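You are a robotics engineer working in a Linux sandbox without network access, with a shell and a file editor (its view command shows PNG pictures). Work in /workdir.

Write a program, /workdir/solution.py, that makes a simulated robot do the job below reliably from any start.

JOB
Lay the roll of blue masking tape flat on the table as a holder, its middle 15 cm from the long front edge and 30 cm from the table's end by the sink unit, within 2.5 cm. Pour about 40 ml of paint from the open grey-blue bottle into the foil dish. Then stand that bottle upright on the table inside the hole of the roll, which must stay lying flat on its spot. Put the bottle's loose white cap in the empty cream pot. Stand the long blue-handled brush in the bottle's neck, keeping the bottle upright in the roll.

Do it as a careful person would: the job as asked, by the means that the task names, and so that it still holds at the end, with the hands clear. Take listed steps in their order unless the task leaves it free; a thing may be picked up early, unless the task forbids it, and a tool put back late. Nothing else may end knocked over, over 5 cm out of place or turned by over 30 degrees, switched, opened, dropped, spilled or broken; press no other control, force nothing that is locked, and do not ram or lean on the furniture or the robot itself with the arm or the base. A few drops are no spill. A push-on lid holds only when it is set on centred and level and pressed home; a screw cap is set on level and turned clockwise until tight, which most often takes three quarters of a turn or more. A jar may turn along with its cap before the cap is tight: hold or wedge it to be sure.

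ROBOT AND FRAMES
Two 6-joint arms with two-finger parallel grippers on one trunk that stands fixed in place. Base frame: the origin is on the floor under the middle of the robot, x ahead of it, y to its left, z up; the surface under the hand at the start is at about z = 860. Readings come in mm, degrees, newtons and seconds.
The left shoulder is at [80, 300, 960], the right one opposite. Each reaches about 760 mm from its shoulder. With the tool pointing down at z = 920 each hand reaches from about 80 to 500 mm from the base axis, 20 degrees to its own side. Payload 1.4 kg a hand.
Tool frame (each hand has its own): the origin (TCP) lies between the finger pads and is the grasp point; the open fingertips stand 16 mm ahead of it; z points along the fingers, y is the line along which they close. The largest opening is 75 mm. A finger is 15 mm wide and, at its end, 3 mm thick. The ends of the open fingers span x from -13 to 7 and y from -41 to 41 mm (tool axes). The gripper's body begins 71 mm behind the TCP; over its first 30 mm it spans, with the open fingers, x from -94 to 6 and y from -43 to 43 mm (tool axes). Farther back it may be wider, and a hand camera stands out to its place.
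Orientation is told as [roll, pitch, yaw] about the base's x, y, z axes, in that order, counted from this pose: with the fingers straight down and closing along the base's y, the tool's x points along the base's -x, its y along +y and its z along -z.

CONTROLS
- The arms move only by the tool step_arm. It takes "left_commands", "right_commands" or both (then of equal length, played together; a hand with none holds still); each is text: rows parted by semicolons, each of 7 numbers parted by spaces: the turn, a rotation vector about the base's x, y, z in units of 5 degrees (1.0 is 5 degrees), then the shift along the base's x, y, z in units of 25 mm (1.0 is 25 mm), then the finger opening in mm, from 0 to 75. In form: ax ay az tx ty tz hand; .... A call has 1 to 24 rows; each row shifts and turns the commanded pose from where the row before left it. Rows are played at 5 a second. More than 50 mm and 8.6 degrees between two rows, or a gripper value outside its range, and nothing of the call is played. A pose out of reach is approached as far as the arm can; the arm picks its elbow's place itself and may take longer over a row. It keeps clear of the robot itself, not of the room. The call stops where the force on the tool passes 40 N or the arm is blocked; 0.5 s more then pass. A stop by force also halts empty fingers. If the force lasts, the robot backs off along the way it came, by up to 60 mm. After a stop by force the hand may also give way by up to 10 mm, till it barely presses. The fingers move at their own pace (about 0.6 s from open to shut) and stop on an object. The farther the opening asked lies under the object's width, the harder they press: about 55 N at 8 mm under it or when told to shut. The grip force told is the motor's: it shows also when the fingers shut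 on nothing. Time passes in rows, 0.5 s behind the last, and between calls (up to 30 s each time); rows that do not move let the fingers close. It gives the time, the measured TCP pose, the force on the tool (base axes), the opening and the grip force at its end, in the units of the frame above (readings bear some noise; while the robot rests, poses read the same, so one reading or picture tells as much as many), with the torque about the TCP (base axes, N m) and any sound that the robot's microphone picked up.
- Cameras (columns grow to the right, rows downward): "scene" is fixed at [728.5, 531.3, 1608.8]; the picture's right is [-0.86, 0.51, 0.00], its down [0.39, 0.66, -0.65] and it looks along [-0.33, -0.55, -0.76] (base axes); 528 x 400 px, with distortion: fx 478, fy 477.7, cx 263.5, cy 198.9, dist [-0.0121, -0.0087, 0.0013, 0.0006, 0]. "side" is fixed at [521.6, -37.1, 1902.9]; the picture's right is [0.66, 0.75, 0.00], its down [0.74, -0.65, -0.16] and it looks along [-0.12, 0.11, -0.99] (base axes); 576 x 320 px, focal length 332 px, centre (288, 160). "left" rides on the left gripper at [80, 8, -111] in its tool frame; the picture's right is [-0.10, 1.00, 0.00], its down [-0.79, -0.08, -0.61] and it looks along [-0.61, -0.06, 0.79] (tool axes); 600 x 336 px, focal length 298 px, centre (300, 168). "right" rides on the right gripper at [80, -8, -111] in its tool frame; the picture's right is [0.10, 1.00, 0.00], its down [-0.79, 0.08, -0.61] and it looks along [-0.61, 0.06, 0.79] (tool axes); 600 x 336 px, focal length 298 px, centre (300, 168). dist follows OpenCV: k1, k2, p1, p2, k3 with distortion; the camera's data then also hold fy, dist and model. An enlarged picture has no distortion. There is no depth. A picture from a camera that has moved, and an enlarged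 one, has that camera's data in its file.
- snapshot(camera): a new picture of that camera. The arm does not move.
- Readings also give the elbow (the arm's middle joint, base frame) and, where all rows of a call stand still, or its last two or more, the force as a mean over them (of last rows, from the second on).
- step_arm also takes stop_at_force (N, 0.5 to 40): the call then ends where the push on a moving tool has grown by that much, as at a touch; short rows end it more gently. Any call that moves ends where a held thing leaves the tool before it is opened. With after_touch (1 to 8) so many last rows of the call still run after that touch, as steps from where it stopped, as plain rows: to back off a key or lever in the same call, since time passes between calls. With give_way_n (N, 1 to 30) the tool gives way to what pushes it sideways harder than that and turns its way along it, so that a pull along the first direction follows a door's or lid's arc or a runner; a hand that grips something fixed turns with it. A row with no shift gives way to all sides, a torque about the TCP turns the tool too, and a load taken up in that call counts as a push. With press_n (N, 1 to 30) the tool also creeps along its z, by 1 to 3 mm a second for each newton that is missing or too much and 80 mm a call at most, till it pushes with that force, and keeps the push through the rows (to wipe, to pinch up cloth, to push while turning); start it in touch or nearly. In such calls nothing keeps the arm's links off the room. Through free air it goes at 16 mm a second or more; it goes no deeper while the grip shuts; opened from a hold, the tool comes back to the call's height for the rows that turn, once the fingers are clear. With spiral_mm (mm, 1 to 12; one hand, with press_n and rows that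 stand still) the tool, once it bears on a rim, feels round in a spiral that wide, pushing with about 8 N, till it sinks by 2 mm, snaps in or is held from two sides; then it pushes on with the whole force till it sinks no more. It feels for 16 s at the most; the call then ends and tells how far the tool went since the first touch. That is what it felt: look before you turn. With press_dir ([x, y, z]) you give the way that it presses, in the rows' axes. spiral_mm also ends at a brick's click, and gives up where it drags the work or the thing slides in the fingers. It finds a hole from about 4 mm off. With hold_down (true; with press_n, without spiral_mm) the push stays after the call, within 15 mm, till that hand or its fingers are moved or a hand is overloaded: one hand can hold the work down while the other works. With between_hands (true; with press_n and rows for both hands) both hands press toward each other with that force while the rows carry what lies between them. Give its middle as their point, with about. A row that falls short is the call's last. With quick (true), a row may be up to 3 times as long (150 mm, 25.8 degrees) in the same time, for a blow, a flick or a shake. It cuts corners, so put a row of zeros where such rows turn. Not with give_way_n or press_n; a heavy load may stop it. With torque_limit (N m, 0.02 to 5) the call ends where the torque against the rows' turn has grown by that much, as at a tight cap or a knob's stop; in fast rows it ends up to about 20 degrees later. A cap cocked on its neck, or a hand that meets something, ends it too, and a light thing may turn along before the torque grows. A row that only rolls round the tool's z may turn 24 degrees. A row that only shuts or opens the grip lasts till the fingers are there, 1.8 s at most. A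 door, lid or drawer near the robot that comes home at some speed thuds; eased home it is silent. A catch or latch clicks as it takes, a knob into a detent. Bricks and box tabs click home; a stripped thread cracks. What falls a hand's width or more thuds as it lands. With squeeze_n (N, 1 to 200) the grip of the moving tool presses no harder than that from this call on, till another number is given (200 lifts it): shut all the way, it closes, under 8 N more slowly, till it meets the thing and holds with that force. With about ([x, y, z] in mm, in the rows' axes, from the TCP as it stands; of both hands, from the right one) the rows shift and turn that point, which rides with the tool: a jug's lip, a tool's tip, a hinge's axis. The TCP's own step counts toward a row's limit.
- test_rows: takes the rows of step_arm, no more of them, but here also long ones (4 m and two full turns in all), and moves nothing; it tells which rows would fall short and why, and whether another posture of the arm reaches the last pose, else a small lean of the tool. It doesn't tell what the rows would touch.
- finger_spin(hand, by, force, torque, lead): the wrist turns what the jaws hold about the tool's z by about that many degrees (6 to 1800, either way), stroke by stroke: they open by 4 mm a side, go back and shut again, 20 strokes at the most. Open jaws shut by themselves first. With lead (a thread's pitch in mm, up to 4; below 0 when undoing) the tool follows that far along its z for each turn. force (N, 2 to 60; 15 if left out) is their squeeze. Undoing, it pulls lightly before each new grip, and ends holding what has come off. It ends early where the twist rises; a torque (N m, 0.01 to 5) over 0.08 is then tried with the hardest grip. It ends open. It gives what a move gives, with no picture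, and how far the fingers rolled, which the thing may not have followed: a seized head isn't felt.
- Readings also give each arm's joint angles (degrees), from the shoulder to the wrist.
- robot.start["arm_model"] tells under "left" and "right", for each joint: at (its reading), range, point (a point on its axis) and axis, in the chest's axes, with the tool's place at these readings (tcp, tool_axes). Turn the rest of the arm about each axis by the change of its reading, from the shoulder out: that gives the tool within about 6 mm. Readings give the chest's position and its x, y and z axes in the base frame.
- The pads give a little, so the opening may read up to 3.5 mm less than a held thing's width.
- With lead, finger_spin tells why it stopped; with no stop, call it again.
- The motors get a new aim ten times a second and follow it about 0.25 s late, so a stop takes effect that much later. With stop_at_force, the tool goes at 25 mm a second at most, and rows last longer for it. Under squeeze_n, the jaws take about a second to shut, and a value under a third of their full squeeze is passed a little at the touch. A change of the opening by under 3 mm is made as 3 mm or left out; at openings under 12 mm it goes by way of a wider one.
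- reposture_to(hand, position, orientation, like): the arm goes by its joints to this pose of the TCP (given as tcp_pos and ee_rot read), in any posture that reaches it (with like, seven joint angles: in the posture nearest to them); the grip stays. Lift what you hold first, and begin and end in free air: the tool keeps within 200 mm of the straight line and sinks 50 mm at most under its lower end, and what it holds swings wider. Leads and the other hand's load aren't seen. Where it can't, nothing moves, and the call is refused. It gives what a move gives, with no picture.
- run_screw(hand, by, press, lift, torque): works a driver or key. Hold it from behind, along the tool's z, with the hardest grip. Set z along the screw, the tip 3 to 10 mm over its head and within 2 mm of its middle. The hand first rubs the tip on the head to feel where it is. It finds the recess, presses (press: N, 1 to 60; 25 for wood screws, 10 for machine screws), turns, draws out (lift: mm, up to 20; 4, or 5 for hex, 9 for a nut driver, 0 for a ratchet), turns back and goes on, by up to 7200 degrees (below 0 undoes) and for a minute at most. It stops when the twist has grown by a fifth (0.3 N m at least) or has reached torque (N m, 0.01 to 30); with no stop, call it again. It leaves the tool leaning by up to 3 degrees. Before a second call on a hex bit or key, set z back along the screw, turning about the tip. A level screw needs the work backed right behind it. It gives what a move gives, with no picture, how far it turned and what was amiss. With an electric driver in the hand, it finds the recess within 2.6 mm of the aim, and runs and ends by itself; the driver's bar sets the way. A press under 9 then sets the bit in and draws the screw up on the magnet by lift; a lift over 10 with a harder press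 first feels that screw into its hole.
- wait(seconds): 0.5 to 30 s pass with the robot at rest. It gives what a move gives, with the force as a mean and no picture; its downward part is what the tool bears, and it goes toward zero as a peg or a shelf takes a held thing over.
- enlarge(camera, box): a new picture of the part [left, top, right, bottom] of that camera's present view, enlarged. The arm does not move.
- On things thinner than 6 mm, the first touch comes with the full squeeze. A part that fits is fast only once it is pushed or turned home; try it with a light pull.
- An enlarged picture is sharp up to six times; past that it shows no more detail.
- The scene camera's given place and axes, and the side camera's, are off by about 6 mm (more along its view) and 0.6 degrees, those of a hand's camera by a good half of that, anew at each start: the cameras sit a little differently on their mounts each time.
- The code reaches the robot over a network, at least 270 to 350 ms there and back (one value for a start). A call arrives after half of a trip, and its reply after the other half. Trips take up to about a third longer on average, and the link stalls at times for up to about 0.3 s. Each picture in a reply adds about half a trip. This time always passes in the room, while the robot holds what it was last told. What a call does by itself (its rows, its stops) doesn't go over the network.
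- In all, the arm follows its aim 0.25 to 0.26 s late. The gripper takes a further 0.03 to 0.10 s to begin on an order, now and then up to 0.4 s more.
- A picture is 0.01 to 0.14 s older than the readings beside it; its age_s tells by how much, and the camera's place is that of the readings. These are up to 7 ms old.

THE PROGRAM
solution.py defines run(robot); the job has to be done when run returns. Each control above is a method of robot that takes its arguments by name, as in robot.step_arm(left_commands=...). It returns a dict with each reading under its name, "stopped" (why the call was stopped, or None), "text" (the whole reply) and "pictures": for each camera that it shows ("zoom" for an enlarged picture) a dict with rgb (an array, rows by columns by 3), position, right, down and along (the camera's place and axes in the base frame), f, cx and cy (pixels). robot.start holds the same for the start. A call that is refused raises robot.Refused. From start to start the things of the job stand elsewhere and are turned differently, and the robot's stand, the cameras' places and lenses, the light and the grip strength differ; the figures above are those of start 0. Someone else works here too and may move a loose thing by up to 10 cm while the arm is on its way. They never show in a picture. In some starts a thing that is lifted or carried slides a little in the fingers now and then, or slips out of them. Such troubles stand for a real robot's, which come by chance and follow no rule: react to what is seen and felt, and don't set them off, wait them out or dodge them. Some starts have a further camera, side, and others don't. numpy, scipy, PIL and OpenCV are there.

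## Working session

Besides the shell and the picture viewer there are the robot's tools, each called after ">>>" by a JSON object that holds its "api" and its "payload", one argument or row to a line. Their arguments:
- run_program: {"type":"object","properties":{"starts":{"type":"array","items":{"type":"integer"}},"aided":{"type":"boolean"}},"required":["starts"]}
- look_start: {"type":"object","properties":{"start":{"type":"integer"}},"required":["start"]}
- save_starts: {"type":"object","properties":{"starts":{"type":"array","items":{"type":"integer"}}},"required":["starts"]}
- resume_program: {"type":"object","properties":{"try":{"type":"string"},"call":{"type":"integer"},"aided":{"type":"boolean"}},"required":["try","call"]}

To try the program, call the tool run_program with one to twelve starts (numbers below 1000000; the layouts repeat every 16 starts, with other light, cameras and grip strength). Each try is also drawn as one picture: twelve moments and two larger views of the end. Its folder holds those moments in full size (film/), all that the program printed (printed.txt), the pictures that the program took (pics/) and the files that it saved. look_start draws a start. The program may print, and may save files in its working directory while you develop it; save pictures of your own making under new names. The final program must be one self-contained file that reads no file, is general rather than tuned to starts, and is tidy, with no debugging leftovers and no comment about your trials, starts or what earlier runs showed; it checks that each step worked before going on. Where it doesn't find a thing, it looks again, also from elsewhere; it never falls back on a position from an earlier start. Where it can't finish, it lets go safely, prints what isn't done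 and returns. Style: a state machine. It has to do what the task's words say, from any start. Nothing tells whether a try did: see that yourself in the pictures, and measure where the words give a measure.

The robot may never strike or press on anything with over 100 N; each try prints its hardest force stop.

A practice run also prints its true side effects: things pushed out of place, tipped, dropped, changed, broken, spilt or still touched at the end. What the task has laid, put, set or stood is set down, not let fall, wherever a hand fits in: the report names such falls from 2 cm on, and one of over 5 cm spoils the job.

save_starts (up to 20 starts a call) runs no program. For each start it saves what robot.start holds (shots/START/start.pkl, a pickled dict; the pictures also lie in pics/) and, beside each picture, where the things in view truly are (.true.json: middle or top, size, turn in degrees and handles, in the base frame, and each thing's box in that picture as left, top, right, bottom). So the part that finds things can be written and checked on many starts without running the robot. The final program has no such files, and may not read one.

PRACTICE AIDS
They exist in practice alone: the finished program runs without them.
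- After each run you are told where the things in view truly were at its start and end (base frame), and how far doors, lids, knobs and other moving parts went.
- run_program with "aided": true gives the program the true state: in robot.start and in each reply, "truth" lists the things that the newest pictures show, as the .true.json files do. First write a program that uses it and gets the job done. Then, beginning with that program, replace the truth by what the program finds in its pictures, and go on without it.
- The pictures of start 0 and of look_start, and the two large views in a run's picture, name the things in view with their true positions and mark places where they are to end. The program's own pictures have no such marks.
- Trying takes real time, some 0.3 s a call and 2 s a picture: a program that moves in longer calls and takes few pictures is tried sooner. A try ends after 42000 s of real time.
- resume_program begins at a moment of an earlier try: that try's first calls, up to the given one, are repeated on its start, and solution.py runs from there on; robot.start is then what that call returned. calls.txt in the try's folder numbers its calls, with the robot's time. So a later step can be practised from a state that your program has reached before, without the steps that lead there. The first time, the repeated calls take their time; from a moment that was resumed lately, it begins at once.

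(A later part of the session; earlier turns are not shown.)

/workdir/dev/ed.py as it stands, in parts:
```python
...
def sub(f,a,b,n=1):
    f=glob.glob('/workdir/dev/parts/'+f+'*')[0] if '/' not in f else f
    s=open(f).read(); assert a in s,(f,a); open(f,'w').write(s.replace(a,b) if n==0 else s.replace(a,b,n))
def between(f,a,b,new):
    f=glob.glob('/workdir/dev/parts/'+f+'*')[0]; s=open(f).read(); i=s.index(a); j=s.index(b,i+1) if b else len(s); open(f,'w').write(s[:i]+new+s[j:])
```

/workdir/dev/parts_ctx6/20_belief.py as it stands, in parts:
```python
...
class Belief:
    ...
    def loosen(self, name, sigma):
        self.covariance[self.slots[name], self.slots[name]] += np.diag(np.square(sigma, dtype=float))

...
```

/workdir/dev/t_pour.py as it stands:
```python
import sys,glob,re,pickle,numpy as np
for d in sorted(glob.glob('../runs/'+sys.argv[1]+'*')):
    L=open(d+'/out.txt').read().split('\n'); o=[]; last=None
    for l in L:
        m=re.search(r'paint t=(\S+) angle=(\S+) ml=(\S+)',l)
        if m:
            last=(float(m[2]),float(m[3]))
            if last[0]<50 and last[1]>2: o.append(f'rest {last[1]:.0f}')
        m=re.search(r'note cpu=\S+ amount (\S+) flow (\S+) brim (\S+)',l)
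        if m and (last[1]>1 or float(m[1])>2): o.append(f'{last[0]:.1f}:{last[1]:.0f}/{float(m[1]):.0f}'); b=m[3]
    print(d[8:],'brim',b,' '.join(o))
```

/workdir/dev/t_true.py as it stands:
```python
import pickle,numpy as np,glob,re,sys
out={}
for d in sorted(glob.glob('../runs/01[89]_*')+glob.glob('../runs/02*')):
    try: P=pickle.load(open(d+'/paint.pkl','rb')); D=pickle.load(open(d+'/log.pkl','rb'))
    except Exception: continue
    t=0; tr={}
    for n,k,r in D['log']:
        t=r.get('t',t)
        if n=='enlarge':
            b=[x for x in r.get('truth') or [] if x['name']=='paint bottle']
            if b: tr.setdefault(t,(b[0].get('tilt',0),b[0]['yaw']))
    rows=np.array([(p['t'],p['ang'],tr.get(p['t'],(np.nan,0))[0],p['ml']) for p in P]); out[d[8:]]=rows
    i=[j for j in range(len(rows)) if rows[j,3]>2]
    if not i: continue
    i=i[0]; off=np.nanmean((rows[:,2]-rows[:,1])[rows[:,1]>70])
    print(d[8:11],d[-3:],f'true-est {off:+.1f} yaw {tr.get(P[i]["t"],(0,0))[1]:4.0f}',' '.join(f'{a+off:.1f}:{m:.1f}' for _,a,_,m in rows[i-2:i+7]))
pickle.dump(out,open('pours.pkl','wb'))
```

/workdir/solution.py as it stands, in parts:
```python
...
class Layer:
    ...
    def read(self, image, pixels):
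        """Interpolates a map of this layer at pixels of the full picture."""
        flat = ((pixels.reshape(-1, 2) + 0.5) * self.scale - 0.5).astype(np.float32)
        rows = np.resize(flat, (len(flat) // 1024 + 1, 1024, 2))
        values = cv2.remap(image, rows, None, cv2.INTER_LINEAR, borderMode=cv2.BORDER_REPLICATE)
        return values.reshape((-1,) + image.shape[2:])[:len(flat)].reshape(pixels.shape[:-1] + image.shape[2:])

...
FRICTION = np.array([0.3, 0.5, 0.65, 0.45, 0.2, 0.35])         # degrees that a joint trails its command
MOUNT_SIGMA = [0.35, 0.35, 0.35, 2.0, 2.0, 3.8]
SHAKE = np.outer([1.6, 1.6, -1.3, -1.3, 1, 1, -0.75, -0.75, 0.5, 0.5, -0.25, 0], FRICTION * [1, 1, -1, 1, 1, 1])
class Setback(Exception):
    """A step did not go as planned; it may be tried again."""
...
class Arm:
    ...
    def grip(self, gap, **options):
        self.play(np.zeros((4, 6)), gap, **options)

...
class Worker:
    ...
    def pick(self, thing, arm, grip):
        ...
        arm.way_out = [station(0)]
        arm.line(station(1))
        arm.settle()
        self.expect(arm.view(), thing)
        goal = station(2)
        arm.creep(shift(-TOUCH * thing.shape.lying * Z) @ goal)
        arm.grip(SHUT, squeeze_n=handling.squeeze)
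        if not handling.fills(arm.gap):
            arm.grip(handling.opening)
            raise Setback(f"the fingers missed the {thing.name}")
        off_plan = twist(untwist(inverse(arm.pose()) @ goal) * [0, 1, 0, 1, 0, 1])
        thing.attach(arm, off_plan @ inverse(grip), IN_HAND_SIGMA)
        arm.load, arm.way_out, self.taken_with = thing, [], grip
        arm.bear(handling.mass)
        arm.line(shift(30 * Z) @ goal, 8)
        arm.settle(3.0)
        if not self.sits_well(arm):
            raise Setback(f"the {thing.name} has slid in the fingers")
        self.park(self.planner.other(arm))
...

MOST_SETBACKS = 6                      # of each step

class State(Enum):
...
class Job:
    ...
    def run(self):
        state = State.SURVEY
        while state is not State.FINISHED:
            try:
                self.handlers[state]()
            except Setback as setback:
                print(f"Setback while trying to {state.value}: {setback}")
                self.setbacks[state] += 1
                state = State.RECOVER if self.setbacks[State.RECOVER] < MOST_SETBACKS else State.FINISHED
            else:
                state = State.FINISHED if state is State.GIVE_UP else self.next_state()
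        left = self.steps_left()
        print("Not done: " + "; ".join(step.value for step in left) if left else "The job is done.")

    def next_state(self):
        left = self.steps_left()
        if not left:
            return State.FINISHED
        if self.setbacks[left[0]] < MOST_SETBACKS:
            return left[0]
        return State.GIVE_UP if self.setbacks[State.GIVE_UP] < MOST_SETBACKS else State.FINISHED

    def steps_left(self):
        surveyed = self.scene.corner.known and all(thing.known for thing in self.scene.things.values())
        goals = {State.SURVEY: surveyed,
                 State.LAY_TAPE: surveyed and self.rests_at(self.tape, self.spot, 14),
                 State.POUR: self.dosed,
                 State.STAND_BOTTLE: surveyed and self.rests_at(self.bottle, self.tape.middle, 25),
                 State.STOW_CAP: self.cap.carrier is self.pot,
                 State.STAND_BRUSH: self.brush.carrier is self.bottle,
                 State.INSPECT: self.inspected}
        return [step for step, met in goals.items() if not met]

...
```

>>> {"api": "run_program", "payload": {
  "starts": [208,209,210,211,212,213,214,215,216,217,218,219],
  "aided": true
}}

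```text
start 208: the program ran to its end; ended at 605 s after 285 calls; force stops 0; side effects: none; picture: runs/026_start208/film.png
truly, at the start (base frame, mm): masking tape middle [429.0, 254.0, 872.0], turned -107.0 degrees; steel table top [830.0, -250.0, 860.0], turned -180.0 degrees; paint bottle middle [463.0, -26.0, 933.0], turned -78.0 degrees; foil dish middle [529.0, -161.0, 872.0], turned -64.0 degrees; paint bottle cap middle [450.0, 50.0, 868.0], turned -180.0 degrees; mixing pot middle [601.0, -13.0, 890.0], turned 173.0 degrees; art brush middle [497.0, -334.0, 865.0], turned 30.0 degrees; paint blue top [463.0, -26.0, 864.0], turned -78.0 degrees; glue stick middle [690.0, -270.0, 904.0], turned -90.0 degrees; glue stick cap middle [690.0, -270.0, 943.0], turned -90.0 degrees; rubber stamp middle [690.0, -370.0, 899.0], turned -102.0 degrees; blunt pencil middle [708.0, -172.0, 864.0], turned -91.0 degrees; blunt pencil middle [721.0, -208.0, 864.0], turned -82.0 degrees; blunt pencil middle [728.0, -141.0, 864.0], turned -97.0 degrees; wooden plaque middle [710.0, -490.0, 864.0], turned -180.0 degrees; blank card middle [712.0, -55.0, 860.0], turned -173.0 degrees
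truly, at the end (base frame, mm): masking tape middle [518.0, 148.0, 872.0], turned -112.0 degrees; steel table top [830.0, -250.0, 860.0], turned -180.0 degrees; paint bottle middle [519.0, 145.0, 933.0], turned -56.0 degrees; foil dish middle [529.0, -161.0, 872.0], turned -64.0 degrees; paint bottle cap middle [601.0, -8.0, 872.0], turned 164.0 degrees; mixing pot middle [600.0, -12.0, 890.0], turned 173.0 degrees; art brush middle [516.0, 142.0, 976.0], turned 53.0 degrees; paint blue top [519.0, 145.0, 864.0], turned -56.0 degrees; glue stick cap middle [690.0, -270.0, 943.0], turned -90.0 degrees; glue stick middle [690.0, -270.0, 904.0], turned -90.0 degrees; rubber stamp middle [690.0, -370.0, 899.0], turned -102.0 degrees
truly, parts that move: turntable plate turns from 0 (shut) to 360 (open) degrees: 0 at the start, 0 to 0 on the way, 0 at the end; ink pad lid turns from 0 (shut) to 115 (open) degrees: -0 at the start, -0 to -0 on the way, -0 at the end
The dish holds about 41 ml by the bottle's tilt.
The job is done.

start 209: the program ran to its end; ended at 752 s after 329 calls; force stops 0; side effects: none; picture: runs/026_start209/film.png
truly, at the start (base frame, mm): masking tape middle [613.0, 251.0, 872.0], turned 76.0 degrees; steel table top [930.0, -300.0, 860.0], turned -180.0 degrees; paint bottle middle [510.0, -187.0, 933.0], turned 20.0 degrees; foil dish middle [624.0, -187.0, 872.0], turned -82.0 degrees; paint bottle cap middle [550.0, 0.0, 868.0], turned -180.0 degrees; mixing pot middle [690.0, -57.0, 890.0], turned 59.0 degrees; art brush middle [645.0, -351.0, 865.0], turned 160.0 degrees; paint blue top [510.0, -187.0, 864.0], turned 20.0 degrees; glue stick middle [790.0, -320.0, 904.0], turned -90.0 degrees;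 glue stick cap middle [790.0, -320.0, 943.0], turned -90.0 degrees; flower painting middle [805.0, 320.0, 860.0], turned -169.0 degrees; rubber stamp middle [790.0, -420.0, 899.0], turned -102.0 degrees; blunt pencil middle [808.0, -222.0, 864.0], turned -91.0 degrees; blunt pencil middle [821.0, -258.0, 864.0], turned -82.0 degrees; sun painting middle [820.0, 205.0, 860.0], turned 172.0 degrees; blunt pencil middle [828.0, -191.0, 864.0], turned -97.0 degrees
truly, at the end (base frame, mm): masking tape middle [625.0, 92.0, 872.0], turned 63.0 degrees; steel table top [930.0, -300.0, 860.0], turned -180.0 degrees; paint bottle middle [626.0, 92.0, 933.0], turned 32.0 degrees; foil dish middle [627.0, -188.0, 872.0], turned -79.0 degrees; paint bottle cap middle [698.0, -52.0, 872.0], turned 162.0 degrees; mixing pot middle [690.0, -57.0, 890.0], turned 58.0 degrees; art brush middle [627.0, 95.0, 976.0], turned -90.0 degrees; paint blue top [626.0, 92.0, 864.0], turned 32.0 degrees
truly, parts that move: turntable plate turns from 0 (shut) to 360 (open) degrees: 0 at the start, 0 to 0 on the way, 0 at the end; ink pad lid turns from 0 (shut) to 115 (open) degrees: -0 at the start, -0 to -0 on the way, -0 at the end
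The dish holds about 41 ml by the bottle's tilt.
Setback while trying to stand the brush in the bottle: the brush has been moved
The job is done.

start 210: the program ran to its end; ended at 740 s after 320 calls; force stops 0; side effects: none; picture: runs/026_start210/film.png
truly, at the start (base frame, mm): masking tape middle [521.0, 187.0, 872.0], turned 94.0 degrees; steel table top [880.0, -350.0, 860.0], turned -180.0 degrees; paint bottle middle [479.0, -113.0, 933.0], turned 8.0 degrees; foil dish middle [550.0, -253.0, 872.0], turned 72.0 degrees; paint bottle cap middle [500.0, -50.0, 868.0], turned -180.0 degrees; mixing pot middle [595.0, -106.0, 890.0], turned -159.0 degrees; art brush middle [526.0, -474.0, 865.0], turned 19.0 degrees; paint blue top [479.0, -113.0, 864.0], turned 8.0 degrees; glue stick middle [740.0, -370.0, 904.0], turned -90.0 degrees; glue stick cap middle [740.0, -370.0, 943.0], turned -90.0 degrees; blunt pencil middle [758.0, -272.0, 864.0], turned -91.0 degrees; flower painting middle [755.0, 270.0, 860.0], turned -169.0 degrees; blunt pencil middle [771.0, -308.0, 864.0], turned -82.0 degrees; blunt pencil middle [778.0, -241.0, 864.0], turned -97.0 degrees; rubber stamp middle [740.0, -470.0, 899.0], turned -102.0 degrees; blank card middle [762.0, -155.0, 860.0], turned -173.0 degrees
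truly, at the end (base frame, mm): masking tape middle [571.0, 47.0, 872.0], turned 85.0 degrees; steel table top [880.0, -350.0, 860.0], turned -180.0 degrees; paint bottle middle [572.0, 48.0, 933.0], turned 27.0 degrees; foil dish middle [550.0, -253.0, 872.0], turned 72.0 degrees; paint bottle cap middle [603.0, -103.0, 872.0], turned 164.0 degrees; mixing pot middle [595.0, -106.0, 890.0], turned -159.0 degrees; art brush middle [571.0, 50.0, 976.0], turned -98.0 degrees; paint blue top [572.0, 48.0, 864.0], turned 27.0 degrees
truly, parts that move: turntable plate turns from 0 (shut) to 360 (open) degrees: 0 at the start, 0 to 0 on the way, 0 at the end; ink pad lid turns from 0 (shut) to 115 (open) degrees: -0 at the start, -0 to -0 on the way, -0 at the end
Setback while trying to pour the paint into the dish: stopped in row 7 (right hand): the held thing left the t
The dish holds about 39 ml by the bottle's tilt.
Setback while trying to stand the brush in the bottle: the brush has been moved
The job is done.

start 211: the program ran to its end; ended at 672 s after 302 calls; force stops 0; side effects: none; picture: runs/026_start211/film.png
truly, at the start (base frame, mm): masking tape middle [496.0, 246.0, 872.0], turned 104.0 degrees; steel table top [880.0, -300.0, 860.0], turned -180.0 degrees; paint bottle middle [483.0, -60.0, 933.0], turned -177.0 degrees; foil dish middle [537.0, -220.0, 872.0], turned 9.0 degrees; paint bottle cap middle [500.0, 0.0, 868.0], turned -180.0 degrees; mixing pot middle [651.0, -57.0, 890.0], turned 75.0 degrees; art brush middle [583.0, -337.0, 865.0], turned 173.0 degrees; paint blue top [483.0, -60.0, 864.0], turned -177.0 degrees; glue stick middle [740.0, -320.0, 904.0], turned -90.0 degrees; glue stick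 cap middle [740.0, -320.0, 943.0], turned -90.0 degrees; flower painting middle [755.0, 320.0, 860.0], turned -169.0 degrees; rubber stamp middle [740.0, -420.0, 899.0], turned -102.0 degrees; blunt pencil middle [758.0, -222.0, 864.0], turned -91.0 degrees; blunt pencil middle [771.0, -258.0, 864.0], turned -82.0 degrees; sun painting middle [770.0, 205.0, 860.0], turned 172.0 degrees; blunt pencil middle [778.0, -191.0, 864.0], turned -97.0 degrees
truly, at the end (base frame, mm): masking tape middle [571.0, 100.0, 872.0], turned 83.0 degrees; steel table top [880.0, -300.0, 860.0], turned -180.0 degrees; paint bottle middle [572.0, 102.0, 933.0], turned -172.0 degrees; foil dish middle [537.0, -220.0, 872.0], turned 9.0 degrees; paint bottle cap middle [653.0, -59.0, 872.0], turned 179.0 degrees; mixing pot middle [651.0, -57.0, 890.0], turned 75.0 degrees; art brush middle [571.0, 105.0, 976.0], turned -65.0 degrees; paint blue top [572.0, 102.0, 864.0], turned -172.0 degrees
truly, parts that move: turntable plate turns from 0 (shut) to 360 (open) degrees: 0 at the start, 0 to 0 on the way, 0 at the end; ink pad lid turns from 0 (shut) to 115 (open) degrees: -0 at the start, -0 to -0 on the way, -0 at the end
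Setback while trying to lay the tape roll on its spot: the tape has been moved
The dish holds about 41 ml by the bottle's tilt.
The job is done.

start 212: the program ran to its end; ended at 689 s after 293 calls; force stops 0; side effects: none; picture: runs/026_start212/film.png
truly, at the start (base frame, mm): masking tape middle [560.0, 224.0, 872.0], turned -5.0 degrees; steel table top [880.0, -350.0, 860.0], turned -180.0 degrees; paint bottle middle [482.0, -129.0, 933.0], turned 1.0 degrees; foil dish middle [526.0, -253.0, 872.0], turned -172.0 degrees; paint bottle cap middle [500.0, -50.0, 868.0], turned -180.0 degrees; mixing pot middle [645.0, -119.0, 890.0], turned 158.0 degrees; art brush middle [486.0, -450.0, 865.0], turned -53.0 degrees; paint blue top [482.0, -129.0, 864.0], turned 1.0 degrees; glue stick middle [740.0, -370.0, 904.0], turned -90.0 degrees; glue stick cap middle [740.0, -370.0, 943.0], turned -90.0 degrees; blunt pencil middle [758.0, -272.0, 864.0], turned -91.0 degrees; flower painting middle [755.0, 270.0, 860.0], turned -169.0 degrees; blunt pencil middle [771.0, -308.0, 864.0], turned -82.0 degrees; blunt pencil middle [778.0, -241.0, 864.0], turned -97.0 degrees; rubber stamp middle [740.0, -470.0, 899.0], turned -102.0 degrees; blank card middle [762.0, -155.0, 860.0], turned -173.0 degrees
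truly, at the end (base frame, mm): masking tape middle [574.0, 47.0, 872.0], turned -29.0 degrees; steel table top [880.0, -350.0, 860.0], turned -180.0 degrees; paint bottle middle [579.0, 46.0, 933.0], turned 1.0 degrees; foil dish middle [526.0, -253.0, 872.0], turned -172.0 degrees; paint bottle cap middle [652.0, -117.0, 872.0], turned 169.0 degrees; mixing pot middle [645.0, -119.0, 890.0], turned 158.0 degrees; art brush middle [574.0, 46.0, 976.0], turned -14.0 degrees; paint blue top [579.0, 46.0, 864.0], turned 1.0 degrees
truly, parts that move: turntable plate turns from 0 (shut) to 360 (open) degrees: 0 at the start, 0 to 0 on the way, 0 at the end
The dish holds about 41 ml by the bottle's tilt.
The job is done.

start 213: the program ran to its end; ended at 648 s after 281 calls; force stops 0; side effects: none; picture: runs/026_start213/film.png
truly, at the start (base frame, mm): masking tape middle [566.0, 180.0, 872.0], turned 101.0 degrees; steel table top [880.0, -300.0, 860.0], turned -180.0 degrees; paint bottle middle [519.0, -68.0, 933.0], turned -123.0 degrees; foil dish middle [487.0, -190.0, 872.0], turned -103.0 degrees; paint bottle cap middle [500.0, 0.0, 868.0], turned -180.0 degrees; mixing pot middle [615.0, -56.0, 890.0], turned 42.0 degrees; art brush middle [512.0, -399.0, 865.0], turned 112.0 degrees; paint blue top [519.0, -68.0, 864.0], turned -123.0 degrees; glue stick middle [740.0, -320.0, 904.0], turned -90.0 degrees; glue stick cap middle [740.0, -320.0, 943.0], turned -90.0 degrees; flower painting middle [755.0, 320.0, 860.0], turned -169.0 degrees; rubber stamp middle [740.0, -420.0, 899.0], turned -102.0 degrees; blunt pencil middle [758.0, -222.0, 864.0], turned -91.0 degrees; blunt pencil middle [771.0, -258.0, 864.0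], turned -82.0 degrees; sun painting middle [770.0, 205.0, 860.0], turned 172.0 degrees; blunt pencil middle [778.0, -191.0, 864.0], turned -97.0 degrees
truly, at the end (base frame, mm): masking tape middle [572.0, 107.0, 872.0], turned 86.0 degrees; steel table top [880.0, -300.0, 860.0], turned -180.0 degrees; paint bottle middle [574.0, 106.0, 933.0], turned -104.0 degrees; foil dish middle [487.0, -190.0, 872.0], turned -103.0 degrees; paint bottle cap middle [623.0, -53.0, 872.0], turned 176.0 degrees; mixing pot middle [615.0, -57.0, 890.0], turned 42.0 degrees; art brush middle [575.0, 107.0, 976.0], turned -126.0 degrees; paint blue top [574.0, 106.0, 864.0], turned -104.0 degrees
truly, parts that move: turntable plate turns from 0 (shut) to 360 (open) degrees: 0 at the start, 0 to 0 on the way, 0 at the end; ink pad lid turns from 0 (shut) to 115 (open) degrees: -0 at the start, -0 to -0 on the way, -0 at the end
Setback while trying to lay the tape roll on its spot: the left arm does not reach
The dish holds about 41 ml by the bottle's tilt.
The job is done.

start 214: the program ran to its end; ended at 661 s after 294 calls; force stops 0; side effects: none; picture: runs/026_start214/film.png
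truly, at the start (base frame, mm): masking tape middle [584.0, 164.0, 872.0], turned 163.0 degrees; steel table top [880.0, -350.0, 860.0], turned -180.0 degrees; paint bottle middle [516.0, -145.0, 933.0], turned 18.0 degrees; foil dish middle [588.0, -272.0, 872.0], turned -89.0 degrees; paint bottle cap middle [500.0, -50.0, 868.0], turned -180.0 degrees; mixing pot middle [637.0, -80.0, 890.0], turned 12.0 degrees; art brush middle [557.0, -448.0, 865.0], turned 126.0 degrees; glue stick middle [740.0, -370.0, 904.0], turned -90.0 degrees; glue stick cap middle [740.0, -370.0, 943.0], turned -90.0 degrees; blunt pencil middle [758.0, -272.0, 864.0], turned -91.0 degrees; flower painting middle [755.0, 270.0, 860.0], turned -169.0 degrees; blunt pencil middle [771.0, -308.0, 864.0], turned -82.0 degrees; rubber stamp middle [740.0, -470.0, 899.0], turned -102.0 degrees; blunt pencil middle [778.0, -241.0, 864.0], turned -97.0 degrees; blank card middle [762.0, -155.0, 860.0], turned -173.0 degrees; sun painting middle [770.0, 155.0, 860.0], turned 172.0 degrees
truly, at the end (base frame, mm): masking tape middle [574.0, 56.0, 872.0], turned 138.0 degrees; steel table top [880.0, -350.0, 860.0], turned -180.0 degrees; paint bottle middle [577.0, 57.0, 933.0], turned 35.0 degrees; foil dish middle [588.0, -272.0, 872.0], turned -89.0 degrees; paint bottle cap middle [645.0, -74.0, 872.0], turned -172.0 degrees; mixing pot middle [637.0, -80.0, 890.0], turned 12.0 degrees; art brush middle [576.0, 57.0, 975.0], turned -132.0 degrees; paint blue top [577.0, 57.0, 864.0], turned 35.0 degrees
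truly, parts that move: turntable plate turns from 0 (shut) to 360 (open) degrees: 0 at the start, 0 to 0 on the way, 0 at the end; ink pad lid turns from 0 (shut) to 115 (open) degrees: -0 at the start, -0 to -0 on the way, -0 at the end
Setback while trying to lay the tape roll on its spot: stopped in row 7 (left hand): the held thing left the t
The dish holds about 39 ml by the bottle's tilt.
The job is done.

start 215: the program ran to its end; ended at 639 s after 281 calls; force stops 0; side effects: none; picture: runs/026_start215/film.png
truly, at the start (base frame, mm): masking tape middle [516.0, 238.0, 872.0], turned -156.0 degrees; paint bottle middle [486.0, -36.0, 933.0], turned -140.0 degrees; foil dish middle [520.0, -150.0, 872.0], turned -180.0 degrees; paint bottle cap middle [450.0, 50.0, 868.0], turned -180.0 degrees; mixing pot middle [581.0, -23.0, 890.0], turned 14.0 degrees; art brush middle [499.0, -355.0, 865.0], turned 14.0 degrees; paint blue top [486.0, -36.0, 864.0], turned -140.0 degrees; glue stick middle [690.0, -270.0, 904.0], turned -90.0 degrees; rubber stamp middle [690.0, -370.0, 899.0], turned -102.0 degrees; glue stick cap middle [690.0, -270.0, 943.0], turned -90.0 degrees; flower painting middle [705.0, 370.0, 860.0], turned -169.0 degrees; sun painting middle [720.0, 255.0, 860.0], turned 172.0 degrees; blunt pencil middle [721.0, -208.0, 864.0], turned -82.0 degrees; blunt pencil middle [708.0, -172.0, 864.0], turned -91.0 degrees; blank card middle [705.0, 139.0, 860.0], turned -176.0 degrees; wooden plaque middle [710.0, -490.0, 864.0], turned -180.0 degrees
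truly, at the end (base frame, mm): masking tape middle [522.0, 150.0, 872.0], turned -163.0 degrees; paint bottle middle [522.0, 148.0, 933.0], turned -125.0 degrees; foil dish middle [520.0, -150.0, 872.0], turned -180.0 degrees; paint bottle cap middle [585.0, -19.0, 872.0], turned 169.0 degrees; mixing pot middle [580.0, -23.0, 890.0], turned 14.0 degrees; art brush middle [518.0, 146.0, 976.0], turned 12.0 degrees; paint blue top [522.0, 148.0, 864.0], turned -125.0 degrees; glue stick cap middle [690.0, -270.0, 943.0], turned -90.0 degrees; glue stick middle [690.0, -270.0, 904.0], turned -90.0 degrees; rubber stamp middle [690.0, -370.0, 899.0], turned -102.0 degrees
truly, parts that move: ink pad lid turns from 0 (shut) to 115 (open) degrees: -0 at the start, -0 to -0 on the way, -0 at the end; turntable plate turns from 0 (shut) to 360 (open) degrees: 0 at the start, 0 to 0 on the way, 0 at the end
The dish holds about 41 ml by the bottle's tilt.
The job is done.

start 216: the program ran to its end; ended at 709 s after 304 calls; force stops 0; side effects: none; picture: runs/026_start216/film.png
truly, at the start (base frame, mm): masking tape middle [599.0, 186.0, 872.0], turned -102.0 degrees; paint bottle middle [573.0, -81.0, 933.0], turned 56.0 degrees; foil dish middle [643.0, -218.0, 872.0], turned 97.0 degrees; paint bottle cap middle [550.0, 0.0, 868.0], turned -180.0 degrees; mixing pot middle [687.0, -90.0, 890.0], turned 87.0 degrees; art brush middle [586.0, -359.0, 865.0], turned 152.0 degrees; paint blue top [573.0, -81.0, 864.0], turned 56.0 degrees; glue stick middle [790.0, -320.0, 904.0], turned -90.0 degrees; glue stick cap middle [790.0, -320.0, 943.0], turned -90.0 degrees; flower painting middle [805.0, 320.0, 860.0], turned -169.0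 degrees; rubber stamp middle [790.0, -420.0, 899.0], turned -102.0 degrees; blunt pencil middle [808.0, -222.0, 864.0], turned -91.0 degrees; blunt pencil middle [821.0, -258.0, 864.0], turned -82.0 degrees; sun painting middle [820.0, 205.0, 860.0], turned 172.0 degrees; blunt pencil middle [828.0, -191.0, 864.0], turned -97.0 degrees
truly, at the end (base frame, mm): masking tape middle [622.0, 101.0, 872.0], turned -117.0 degrees; steel table top [930.0, -300.0, 860.0], turned -180.0 degrees; paint bottle middle [624.0, 101.0, 933.0], turned 68.0 degrees; foil dish middle [643.0, -218.0, 872.0], turned 97.0 degrees; paint bottle cap middle [696.0, -90.0, 872.0], turned 166.0 degrees; mixing pot middle [687.0, -90.0, 890.0], turned 87.0 degrees; art brush middle [622.0, 104.0, 976.0], turned -66.0 degrees; paint blue top [624.0, 101.0, 864.0], turned 68.0 degrees
truly, parts that move: turntable plate turns from 0 (shut) to 360 (open) degrees: 0 at the start, 0 to 0 on the way, 0 at the end; ink pad lid turns from 0 (shut) to 115 (open) degrees: -0 at the start, -0 to -0 on the way, -0 at the end
The dish holds about 39 ml by the bottle's tilt.
The job is done.

start 217: the program ran to its end; ended at 718 s after 321 calls; force stops 0; side effects: none; picture: runs/026_start217/film.png
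truly, at the start (base frame, mm): masking tape middle [476.0, 151.0, 872.0], turned 164.0 degrees; steel table top [880.0, -350.0, 860.0], turned -180.0 degrees; paint bottle middle [558.0, -88.0, 933.0], turned -84.0 degrees; foil dish middle [480.0, -303.0, 872.0], turned -114.0 degrees; paint bottle cap middle [500.0, -50.0, 868.0], turned -180.0 degrees; mixing pot middle [623.0, -192.0, 890.0], turned 141.0 degrees; art brush middle [576.0, -434.0, 865.0], turned 165.0 degrees; paint blue top [558.0, -88.0, 864.0], turned -84.0 degrees; glue stick middle [740.0, -370.0, 904.0], turned -90.0 degrees; glue stick cap middle [740.0, -370.0, 943.0], turned -90.0 degrees; blunt pencil middle [758.0, -272.0, 864.0], turned -91.0 degrees; flower painting middle [755.0, 270.0, 860.0], turned -169.0 degrees; blunt pencil middle [771.0, -308.0, 864.0], turned -82.0 degrees; rubber stamp middle [740.0, -470.0, 899.0], turned -102.0 degrees; blunt pencil middle [778.0, -241.0, 864.0], turned -97.0 degrees; blank card middle [762.0, -155.0, 860.0], turned -173.0 degrees
truly, at the end (base frame, mm): masking tape middle [571.0, 48.0, 872.0], turned 164.0 degrees; steel table top [880.0, -350.0, 860.0], turned -180.0 degrees; paint bottle middle [572.0, 52.0, 933.0], turned -82.0 degrees; foil dish middle [480.0, -303.0, 872.0], turned -114.0 degrees; paint bottle cap middle [632.0, -190.0, 872.0], turned 177.0 degrees; mixing pot middle [623.0, -192.0, 890.0], turned 141.0 degrees; art brush middle [574.0, 55.0, 976.0], turned -135.0 degrees; paint blue top [572.0, 52.0, 864.0], turned -82.0 degrees
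truly, parts that move: turntable plate turns from 0 (shut) to 360 (open) degrees: 0 at the start, 0 to 0 on the way, 0 at the end; ink pad lid turns from 0 (shut) to 115 (open) degrees: -0 at the start, -0 to -0 on the way, -0 at the end
The dish holds about 41 ml by the bottle's tilt.
Setback while trying to stand the brush in the bottle: stopped in row 7 (right hand): the held thing left the
The job is done.

start 218: the program ran to its end; ended at 593 s after 262 calls; force stops 0; side effects: none; picture: runs/026_start218/film.png
truly, at the start (base frame, mm): masking tape middle [624.0, 265.0, 872.0], turned 95.0 degrees; steel table top [880.0, -300.0, 860.0], turned -180.0 degrees; paint bottle middle [494.0, -63.0, 933.0], turned 89.0 degrees; foil dish middle [523.0, -222.0, 872.0], turned 178.0 degrees; paint bottle cap middle [500.0, 0.0, 868.0], turned -180.0 degrees; mixing pot middle [648.0, -78.0, 890.0], turned 154.0 degrees; art brush middle [510.0, -343.0, 865.0], turned 168.0 degrees; paint blue top [494.0, -63.0, 864.0], turned 89.0 degrees; glue stick middle [740.0, -320.0, 904.0], turned -90.0 degrees; glue stick cap middle [740.0, -320.0, 943.0], turned -90.0 degrees; flower painting middle [755.0, 320.0, 860.0], turned -169.0 degrees; rubber stamp middle [740.0, -420.0, 899.0], turned -102.0 degrees; blunt pencil middle [758.0, -222.0, 864.0], turned -91.0 degrees; blunt pencil middle [771.0, -258.0, 864.0], turned -82.0 degrees; sun painting middle [770.0, 205.0, 860.0], turned 172.0 degrees; blunt pencil middle [778.0, -191.0, 864.0], turned -97.0 degrees
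truly, at the end (base frame, mm): masking tape middle [571.0, 98.0, 872.0], turned 78.0 degrees; steel table top [880.0, -300.0, 860.0], turned -180.0 degrees; paint bottle middle [573.0, 98.0, 933.0], turned 79.0 degrees; foil dish middle [523.0, -222.0, 872.0], turned 178.0 degrees; paint bottle cap middle [655.0, -74.0, 872.0], turned 161.0 degrees; mixing pot middle [648.0, -78.0, 890.0], turned 154.0 degrees; art brush middle [571.0, 98.0, 975.0], turned -133.0 degrees; paint blue top [573.0, 98.0, 864.0], turned 79.0 degrees
truly, parts that move: turntable plate turns from 0 (shut) to 360 (open) degrees: 0 at the start, 0 to 0 on the way, 0 at the end; ink pad lid turns from 0 (shut) to 115 (open) degrees: -0 at the start, -0 to -0 on the way, -0 at the end
The dish holds about 41 ml by the bottle's tilt.
The job is done.

start 219: the program ran to its end; ended at 627 s after 276 calls; force stops 0; side effects: none; picture: runs/026_start219/film.png
truly, at the start (base frame, mm): masking tape middle [622.0, 227.0, 872.0], turned 171.0 degrees; steel table top [880.0, -300.0, 860.0], turned -180.0 degrees; paint bottle middle [501.0, -66.0, 933.0], turned 74.0 degrees; foil dish middle [570.0, -200.0, 872.0], turned -180.0 degrees; paint bottle cap middle [500.0, 0.0, 868.0], turned -180.0 degrees; mixing pot middle [651.0, -89.0, 890.0], turned -8.0 degrees; art brush middle [489.0, -396.0, 865.0], turned 77.0 degrees; paint blue top [501.0, -66.0, 864.0], turned 74.0 degrees; glue stick middle [740.0, -320.0, 904.0], turned -90.0 degrees; glue stick cap middle [740.0, -320.0, 943.0], turned -90.0 degrees; flower painting middle [755.0, 320.0, 860.0], turned -169.0 degrees; rubber stamp middle [740.0, -420.0, 899.0], turned -102.0 degrees; blunt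 pencil middle [758.0, -222.0, 864.0], turned -91.0 degrees; blunt pencil middle [771.0, -258.0, 864.0], turned -82.0 degrees; sun painting middle [770.0, 205.0, 860.0], turned 172.0 degrees; blunt pencil middle [778.0, -191.0, 864.0], turned -97.0 degrees
truly, at the end (base frame, mm): masking tape middle [571.0, 101.0, 872.0], turned 163.0 degrees; steel table top [880.0, -300.0, 860.0], turned -180.0 degrees; paint bottle middle [574.0, 102.0, 933.0], turned 70.0 degrees; foil dish middle [570.0, -200.0, 872.0], turned 180.0 degrees; paint bottle cap middle [660.0, -86.0, 872.0], turned 162.0 degrees; mixing pot middle [651.0, -89.0, 890.0], turned -8.0 degrees; art brush middle [570.0, 99.0, 976.0], turned 19.0 degrees; paint blue top [574.0, 102.0, 864.0], turned 70.0 degrees
truly, parts that move: turntable plate turns from 0 (shut) to 360 (open) degrees: 0 at the start, 0 to 0 on the way, 0 at the end; ink pad lid turns from 0 (shut) to 115 (open) degrees: -0 at the start, -0 to -0 on the way, -0 at the end
The dish holds about 40 ml by the bottle's tilt.
The job is done.
```

```bash
cd /workdir/dev; python t_pour.py 026; for s in 026_start209 026_start210 025_start197; do echo == $s; grep -B9 "has been moved" ../runs/$s/out.txt | cut -c1-170; done; echo; grep -B8 -A3 "does not reach" ../runs/026_start213/out.txt | cut -c1-170
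```

```text
026_start208 brim 77.86 82.9:1/1 83.7:3/5 84.3:5/8 84.3:8/11 85.3:10/14 85.4:14/18 85.4:18/20 86.1:20/23 86.4:24/26 87.2:24/30 87.2:30/33 87.2:32/35 88.1:38/39 88.1:42/41 rest 54 rest 54
026_start209 brim 76.68 83.0:2/2 83.8:6/10 83.6:10/14 84.2:14/17 84.2:16/20 84.7:19/23 85.2:21/26 85.2:22/29 86.0:22/32 86.5:27/35 86.5:32/38 86.9:38/41 rest 49 rest 48
026_start210 brim 75.89 84.4:3/6 84.4:10/16 84.0:16/20 84.7:20/24 84.6:27/28 85.2:31/31 85.8:34/35 86.1:41/39 rest 47 rest 47
026_start211 brim 77.44 88.3:8/24 87.6:21/31 87.2:29/34 87.8:35/38 87.8:39/41 rest 50 rest 50
026_start212 brim 77.01 83.0:3/5 83.5:6/9 84.2:9/13 84.2:13/16 84.8:17/20 85.2:22/23 86.0:26/27 86.0:29/31 86.4:33/34 87.0:36/38 87.0:42/40 rest 43 rest 43
026_start213 brim 77.74 84.0:4/8 84.6:8/12 84.6:11/14 85.4:14/18 85.4:17/20 85.7:23/23 86.8:27/28 86.8:29/31 87.2:32/34 87.9:36/38 87.9:40/41 rest 48 rest 48
026_start214 brim 77.52 86.7:4/14 85.9:12/18 85.8:22/23 86.3:22/26 86.8:26/30 87.2:29/33 87.2:32/36 87.4:39/39 rest 47 rest 47
026_start215 brim 75.44 85.6:8/19 84.7:18/25 84.7:27/29 85.1:31/33 85.5:34/37 85.9:40/41 rest 53 rest 52
026_start216 brim 78.67 82.9:1/1 83.6:3/4 84.3:4/7 84.8:7/10 85.2:10/12 86.0:12/16 86.4:15/19 87.1:21/23 87.1:22/26 87.4:24/29 88.0:28/33 88.4:31/36 88.7:40/39 rest 48 rest 48
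026_start217 brim 77.62 82.9:2/3 83.3:4/6 84.4:6/9 84.4:9/12 84.9:11/14 85.2:16/18 85.9:19/22 86.1:24/25 86.6:30/28 87.1:34/32 87.1:37/35 87.7:42/38 88.0:44/41 rest 50 rest 50
026_start218 brim 76.76 85.4:2/4 85.6:10/17 85.2:16/21 86.0:26/26 86.0:32/30 86.3:34/34 86.8:36/38 86.8:40/41 rest 44 rest 43
026_start219 brim 77.21 85.8:3/10 85.2:11/16 85.2:15/20 85.8:20/24 86.2:26/28 86.4:30/31 86.4:33/34 87.3:36/38 87.3:40/40 rest 47 rest 47
== 026_start209
      fit p81 r fingers ok  q=0.65 c=0.65 o=0.65 sh=1.00 m=2.4 d=143 [ 591.9 -330.6  940.8] 
      fit p81 r brush   ok  q=0.84 c=0.91 o=0.78 sh=0.74 m=1.9 d=227 [ 647.5 -346.7  862.8] ('err', array([ 2.5,  4.3, -2.2]))
      fit p81 r dish    ok  q=0.43 c=0.96 o=0.27 sh=0.46 m=1.7 d=228 [ 627.2 -183.5  868.7] ('err', array([ 3.2,  3.5, -3.3]))
   [241 t=519 w=2111] settle cpu=0.0 1.5
      fit p82 r fingers ok  q=0.63 c=0.63 o=0.63 sh=1.00 m=1.8 d=143 [ 625.3 -339.3  896.2] 
      fit p82 r brush   BAD q=0.00 c=0.00 o=0.03 sh=0.80 m=0.4 d=176 [ 647.6 -346.7  862.8] ('err', array([-14.4, -72.7,  -2.2]))
      fit p82 r dish    ok  q=0.37 c=0.81 o=0.30 sh=0.32 m=1.2 d=190 [ 627.2 -183.6  868.7] ('err', array([ 3.2,  3.4, -3.3]))
      fit p82 r brush   ok  q=0.65 c=0.79 o=0.73 sh=0.48 m=3.3 d=190 [ 647.8 -255.1  860.4] ('err', array([-14.2,  18.9,  -4.6]))
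   [242 t=519 w=2112] discover cpu=0.4 ('brush', True)
Setback while trying to stand the brush in the bottle: the brush has been moved
== 026_start210
      fit p76 r brush   ok  q=0.90 c=1.00 o=0.82 sh=0.91 m=4.3 d=254 [ 515.9 -482.6  866.8] ('err', array([-10.1,  -8.6,   1.8]))
      fit p76 r dish    ok  q=0.51 c=0.79 o=0.32 sh=0.90 m=4.1 d=383 [ 542.5 -262.3  873.3] ('err', array([-7.5, -9.3,  1.3]))
      fit p76 r pot     ok  q=0.70 c=0.84 o=0.58 sh=0.84 m=0.6 d=513 [ 589.8 -116.5  891.3] ('err', array([ -5.2, -10.5,   1.3]))
   [237 t=520 w=1982] settle cpu=0.0 1.2
      fit p77 r fingers ok  q=0.58 c=0.58 o=0.58 sh=1.00 m=2.2 d=132 [ 454.4 -502.4  907. ] 
      fit p77 r brush   BAD q=0.00 c=0.00 o=0.09 sh=1.00 m=2.7 d=207 [ 515.7 -482.3  867.1] ('err', array([-37.3, -66.3,   2.1]))
      fit p77 r dish    ok  q=0.52 c=0.70 o=0.45 sh=0.58 m=2.3 d=351 [ 542.5 -262.2  873.3] ('err', array([-7.5, -9.2,  1.3]))
      fit p77 r brush   ok  q=0.58 c=0.83 o=0.82 sh=0.27 m=0.3 d=240 [ 538.2 -427.6  865.7] ('err', array([-14.8, -11.6,   0.7]))
   [238 t=520 w=1983] discover cpu=0.3 ('brush', True)
Setback while trying to stand the brush in the bottle: the brush has been moved
== 025_start197
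   [216 t=448 w=1352] best_grip cpu=0.2 ('brush', -7.1, ('right', 'at [-12.  -0.  61.] tilt 70 az 0'))
   [217 t=454 w=1355] travel cpu=0.0 ('right', 'at [ 514. -411.  961.] tilt 19 az -67', [-15.0, 43.0, 49.0, 74.0, 104.0, 53.0])
      fit p71 r fingers ok  q=0.56 c=0.56 o=0.56 sh=1.00 m=1.6 d=132 [ 518.  -413.6  964.5] 
      fit p71 r brush   ok  q=0.66 c=0.88 o=0.81 sh=0.38 m=0.2 d=189 [ 505.1 -389.4  869.1] ('err', array([-6.9,  9.6,  4.1]))
   [220 t=460 w=1361] settle cpu=0.0 1.5
      fit p72 r fingers ok  q=0.46 c=0.46 o=0.46 sh=1.00 m=1.2 d=132 [ 521.8 -428.8  909.1] 
      fit p72 r brush   BAD q=0.00 c=0.00 o=0.02 sh=0.40 m=0.0 d=133 [ 505.1 -389.4  869. ] ('err', array([-75.9,  72.6,   4. ]))
      fit p72 r brush   ok  q=0.55 c=0.67 o=0.68 sh=0.43 m=0.7 d=181 [ 570.1 -426.9  867.1] ('err', array([-10.9,  35.1,   2.1]))
   [221 t=460 w=1362] discover cpu=0.4 ('brush', True)
Setback while trying to stand the brush in the bottle: the brush has been moved

      fit p10 r brush   ok  q=0.88 c=1.00 o=0.78 sh=0.89 m=3.2 d=441 [ 503.1 -398.4  865.4] ('err', array([-8.9,  0.6,  0.4]))
   [26 t=62 w=114] best_grip cpu=0.1 ('tape', -4.2, ('left', 'at [ 0. 46. 20.] tilt 25 az 0'))
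   [27 t=80 w=117] travel cpu=0.0 ('left', 'at [540. 237. 958.] tilt 25 az -2', [-8.0, 34.0, 65.0, 53.0, 90.0, -2.0])
      fit p11 l fingers ok  q=0.62 c=0.62 o=0.62 sh=1.00 m=2.3 d=136 [540.2 236.1 961.3] 
      fit p11 l tape    BAD q=0.84 c=1.00 o=0.70 sh=0.90 m=35.6 d=224 [574.2 189.7 872.6] ('err', array([8.2, 9.7, 0.6]))
      fit p11 l pot     BAD q=0.33 c=0.38 o=0.51 sh=0.33 m=4.9 d=383 [613.6 -53.6 890.4] ('err', array([-1.4,  2.4,  0.4]))
      fit p11 l tape    ok  q=0.94 c=1.00 o=0.89 sh=0.88 m=6.8 d=217 [554.7 184.3 872.5] ('err', array([-11.3,   4.3,   0.5]))
   [28 t=80 w=118] discover cpu=0.3 ('tape', True)
Setback while trying to lay the tape roll on its spot: the left arm does not reach
   [31 t=94 w=127] recover cpu=0.0 
   [32 t=98 w=130] travel cpu=0.0 ('left', 'at [ 300.  300. 1070.] tilt 15 az 0', [0.0, -8.0, 90.0, 80.0, 92.0, 2.0])
      fit p12 l fingers ok  q=0.64 c=0.64 o=0.64 sh=1.00 m=1.8 d=135 [ 298.8  300.4 1071.4] 
```

```bash
cd /workdir/dev; python t_true.py | grep "^02[56]" | awk '{print $1,$2,$4}' > /tmp/off.txt; python t_pour.py '02[56]' | awk '{print $3, $(NF-4), $NF}' > /tmp/br.txt; paste /tmp/off.txt /tmp/br.txt | awk '{printf "%s %s brim_true %.2f last %s rest %s\n",$1,$2,$3+$4,$5,$6}'; cat ../runs/026_start210/printed.txt | head -20; ls ../runs/026_start210; df -h /workdir | tail -1
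```

```text
025 186 brim_true 76.97 last 88.7:40/40 rest 48
025 195 brim_true 76.60 last 88.6:38/40 rest 48
025 197 brim_true 76.28 last 85.2:35/39 rest 46
025 200 brim_true 76.99 last 87.2:42/40 rest 51
025 206 brim_true 76.82 last 88.6:42/42 rest 50
025 207 brim_true 76.53 last 88.0:39/41 rest 46
026 208 brim_true 77.16 last 88.1:42/41 rest 54
026 209 brim_true 77.18 last 86.9:38/41 rest 48
026 210 brim_true 76.79 last 86.1:41/39 rest 47
026 211 brim_true 76.64 last 87.8:39/41 rest 50
026 212 brim_true 76.91 last 87.0:42/40 rest 43
026 213 brim_true 76.74 last 87.9:40/41 rest 48
026 214 brim_true 76.52 last 87.4:39/39 rest 47
026 215 brim_true 77.14 last 85.9:40/41 rest 52
026 216 brim_true 77.27 last 88.7:40/39 rest 48
026 217 brim_true 76.52 last 88.0:44/41 rest 50
026 218 brim_true 76.26 last 86.8:40/41 rest 43
026 219 brim_true 76.71 last 87.3:40/40 rest 47
Setback while trying to pour the paint into the dish: stopped in row 7 (right hand): the held thing left the t
The dish holds about 39 ml by the bottle's tilt.
Setback while trying to stand the brush in the bottle: the brush has been moved
The job is done.

calls.txt
crops0.jpg
crops1.jpg
crops2.jpg
crops3.jpg
crops4.jpg
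film
film.png
log.pkl
out.txt
paint.jpg
paint.pkl
pics
printed.txt
solution.py
/dev/vda        252G  6.2G   76G   8% /
```

```bash
cd /workdir/dev; grep -n "def loosen" -A8 parts/20_belief.py; python - <<'E'
from ed import *
sub('90','''                state = State.RECOVER if self.setbacks[State.RECOVER] < MOST_SETBACKS else State.FINISHED
''','''                state = self.worth_trying(State.RECOVER, State.GIVE_UP)
''')
between('90','    def next_state','    def steps_left','''    def next_state(self):
        left = self.steps_left()
        return self.worth_trying(left[0], State.GIVE_UP) if left else State.FINISHED

    def worth_trying(self, *states):
        """The first of some states that has not had too many setbacks."""
        return next((state for state in states if self.setbacks[state] < MOST_SETBACKS), State.FINISHED)

''')
sub('90','''MOST_SETBACKS = 6                      # of each step''','''MOST_SETBACKS = 6      # of each state''')
sub('75','''            arm.grip(handling.opening)
            raise Setback(f"the fingers missed''','''            arm.grip(handling.opening)
            self.scene.belief.loosen(arm.camera.name, 0.7 * MOUNT_SIGMA)
            raise Setback(f"the fingers missed''')
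sub('55','MOUNT_SIGMA = [0.35, 0.35, 0.35, 2.0, 2.0, 3.8]','MOUNT_SIGMA = np.array([0.35, 0.35, 0.35, 2.0, 2.0, 3.8])')
E
python build.py final; cd ..; python - <<'E'
import ast,re,collections
s=open('solution.py').read(); t=ast.parse(s)
words=collections.Counter(re.findall(r'[A-Za-z_]\w*',s))
names=set()
for n in ast.walk(t):
    if isinstance(n,(ast.FunctionDef,ast.ClassDef)): names.add(n.name)
    elif isinstance(n,ast.Name) and isinstance(n.ctx,ast.Store): names.add(n.id)
    elif isinstance(n,ast.Attribute) and isinstance(n.ctx,ast.Store): names.add(n.attr)
    elif isinstance(n,ast.alias): names.add(n.asname or n.name)
    elif isinstance(n,ast.arg): names.add(n.arg)
print('unused',[n for n in names if words[n]<2]); print(len(s.split('\n')),'lines, longest',max(map(len,s.split('\n'))))
E
grep -n -i "truth\|debug\|trial\|open(\|pickle\|TODO\|print(\|earlier\|practice" solution.py; sed -n '/^def into_pot/,$p' dev/parts/70_grips.py; sed -n '/^class Body/,/^class /p' dev/parts/20_belief.py | head -40; grep -n "class TableTop" -A18 dev/parts/*.py | cut -d- -f3- | head -24
```

```text
32:    def loosen(self, name, sigma):
33-        self.covariance[self.slots[name], self.slots[name]] += np.diag(np.square(sigma, dtype=float))
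34-
35-    def jacobian(self, blocks):
36-        result = np.zeros((6, len(self.mean)))
37-        for name, columns in blocks.items():
38-            result[:, self.slots[name]] = columns
39-        return result
40-
unused ['__bool__', '__getitem__']
2225 lines, longest 122
770:            trials = np.tile(best, ((2 * counts[0] + 1) * (2 * counts[1] + 1), 1))
771:            trials[:, pair] += np.transpose(grid(*[np.arange(-n, n + 1) * reach / max(n, 1) for n in counts]))
772:            colour, outline = self.scores(trials @ modes)
773:            best = trials[np.argmax(0.5 * colour + outline - 0.004 * np.sum(trials ** 2, 1))]
2035:                print(f"Setback while trying to {state.value}: {setback}")
2041:        print("Not done: " + "; ".join(step.value for step in left) if left else "The job is done.")
2138:        print(f"The dish holds about {pour.amount:.0f} ml by the bottle's tilt.")
def into_pot(scene, _, grip):
    """Stations: before the pot, over its rim, and as deep in it as the fingers fit."""
    cap, pot = scene.things["cap"], scene.things["pot"]
    azimuth, tilt, roll = grid(np.arange(-90, 91, 15), np.arange(0, 61, 7.5), np.arange(-90, 91, 30))
    turned = tool_pose(np.zeros(3), azimuth, tilt, roll)
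    hand = hand_balls(CAP_RELEASE, np.zeros(3))
    rims = 15.3 * heading(np.arange(0, 360, 30)) + np.array([0, cap.shape.height])[:, None, None] * Z
    points = place(turned, np.vstack([hand[hand[:, 4] > 0, :3], place(inverse(grip), rims.reshape(-1, 3))]))
    lowest = points[..., 2].min(1)
    heights = points[..., 2] - lowest[:, None]
    cap_tilt = tilt_of(turned @ inverse(grip))
    ways, merits = [], []
    for level in np.arange(12, 48, 4.0):
        walls = np.interp(level + heights, [0, 60, 62, 68], [26, 31, 31, 100])
        centres = np.zeros((len(turned), 2))
        for step in 12 * 0.8 ** np.arange(20):
            offsets = points[..., :2] - centres[:, None]
            tightest = np.arange(len(turned)), np.argmin(walls - length(offsets), 1)
            centres += step * unit(offsets[tightest])
        spare = np.min(walls - length(points[..., :2] - centres[:, None]), 1)
        tools = shift(origin(pot.pose()) + np.c_[-centres, level - lowest]) @ turned
        over = shift((pot.shape.height + 12 - level) * Z) @ tools
        ways.append(np.concatenate([along_fingers(over, [-45, 0]), tools[:, None]], 1))
        merits.append(np.where(spare > 1.5, 30 - level - 5 * np.maximum(4.5 - spare, 0) - 0.15 * cap_tilt, -np.inf))
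    return Options(np.concatenate(ways), np.concatenate(merits), CAP_RELEASE, (pot,))


def into_bottle(scene, arm, grip):
    """Stations: the brush's tip at each of BRUSH_DEPTHS, and the hand drawn back."""
    brush, bottle = scene.things["brush"], scene.things["bottle"]
    neck = place(bottle.pose(), (bottle.shape.height - 4) * Z[None])[0]
    azimuth, first, last = grid(np.arange(-40, 41, 10), [-8, 0, 6, 12, 18], [-7, -3, 0, 5])
    leans = first[:, None] + (last - first)[:, None] * ramp(BRUSH_DEPTHS, 25, 120)
    facing = shift(neck) @ turn(Z, bearing(neck - arm.chain.root) + azimuth)
    poses = facing[:, None] @ turn(Y, 180 - leans) @ shift((BRUSH_DEPTHS[:, None] - 4 - brush.shape.height) * Z)
    tools = poses @ turn(Z, 180 - bearing(axis_of(grip, 2))) @ grip
    ways = np.concatenate([tools, along_fingers(tools[:, -1], [-50])], 1)
    fits = grip[2, 3] < brush.shape.height - BRUSH_DEPTHS[-1] - 12
    merits = np.where(fits, -0.6 * np.abs(first) - 0.5 * np.abs(last), -np.inf)
    return Options(ways, merits, BRUSH_RELEASE, (bottle, scene.top, scene.things["tape"]))


class Body:
    """A frame that rides on a carrier (the table top or a hand) and is known up to a twist."""

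    def __init__(self, belief, name, shape=None):
        self.belief, self.name, self.shape, self.carrier, self.offset = belief, name, shape, None, None

    @property
    def known(self):
        return self.carrier is not None

    @property
    def middle(self):
        return place(self.pose(), self.shape.height / 2 * Z[None])[0]

    def attach(self, carrier, offset, sigma):
        self.carrier, self.offset = carrier, offset
        self.belief.reset(self.name, sigma)

    def local(self):
        return self.offset @ twist(self.belief[self.name])

    def pose(self):
        return self.carrier.pose() @ self.local()

    def errors(self, frame):
        return {**self.carrier.errors(frame), self.name: adjoint(self.pose(), frame)}


dev/parts/20_belief.py:49:class TableTop:
    """The level plane that resting things stand on."""

    def __init__(self, belief):
        self.belief = belief
        belief.reset("height", [2.0])

    @property
    def height(self):
        return TABLE_HEIGHT + self.belief["height"][0]

    def pose(self):
        return shift(self.height * Z)

    def errors(self, frame):
        return {"height": adjoint(np.eye(4), frame)[:, 5:]}


class Body:
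```

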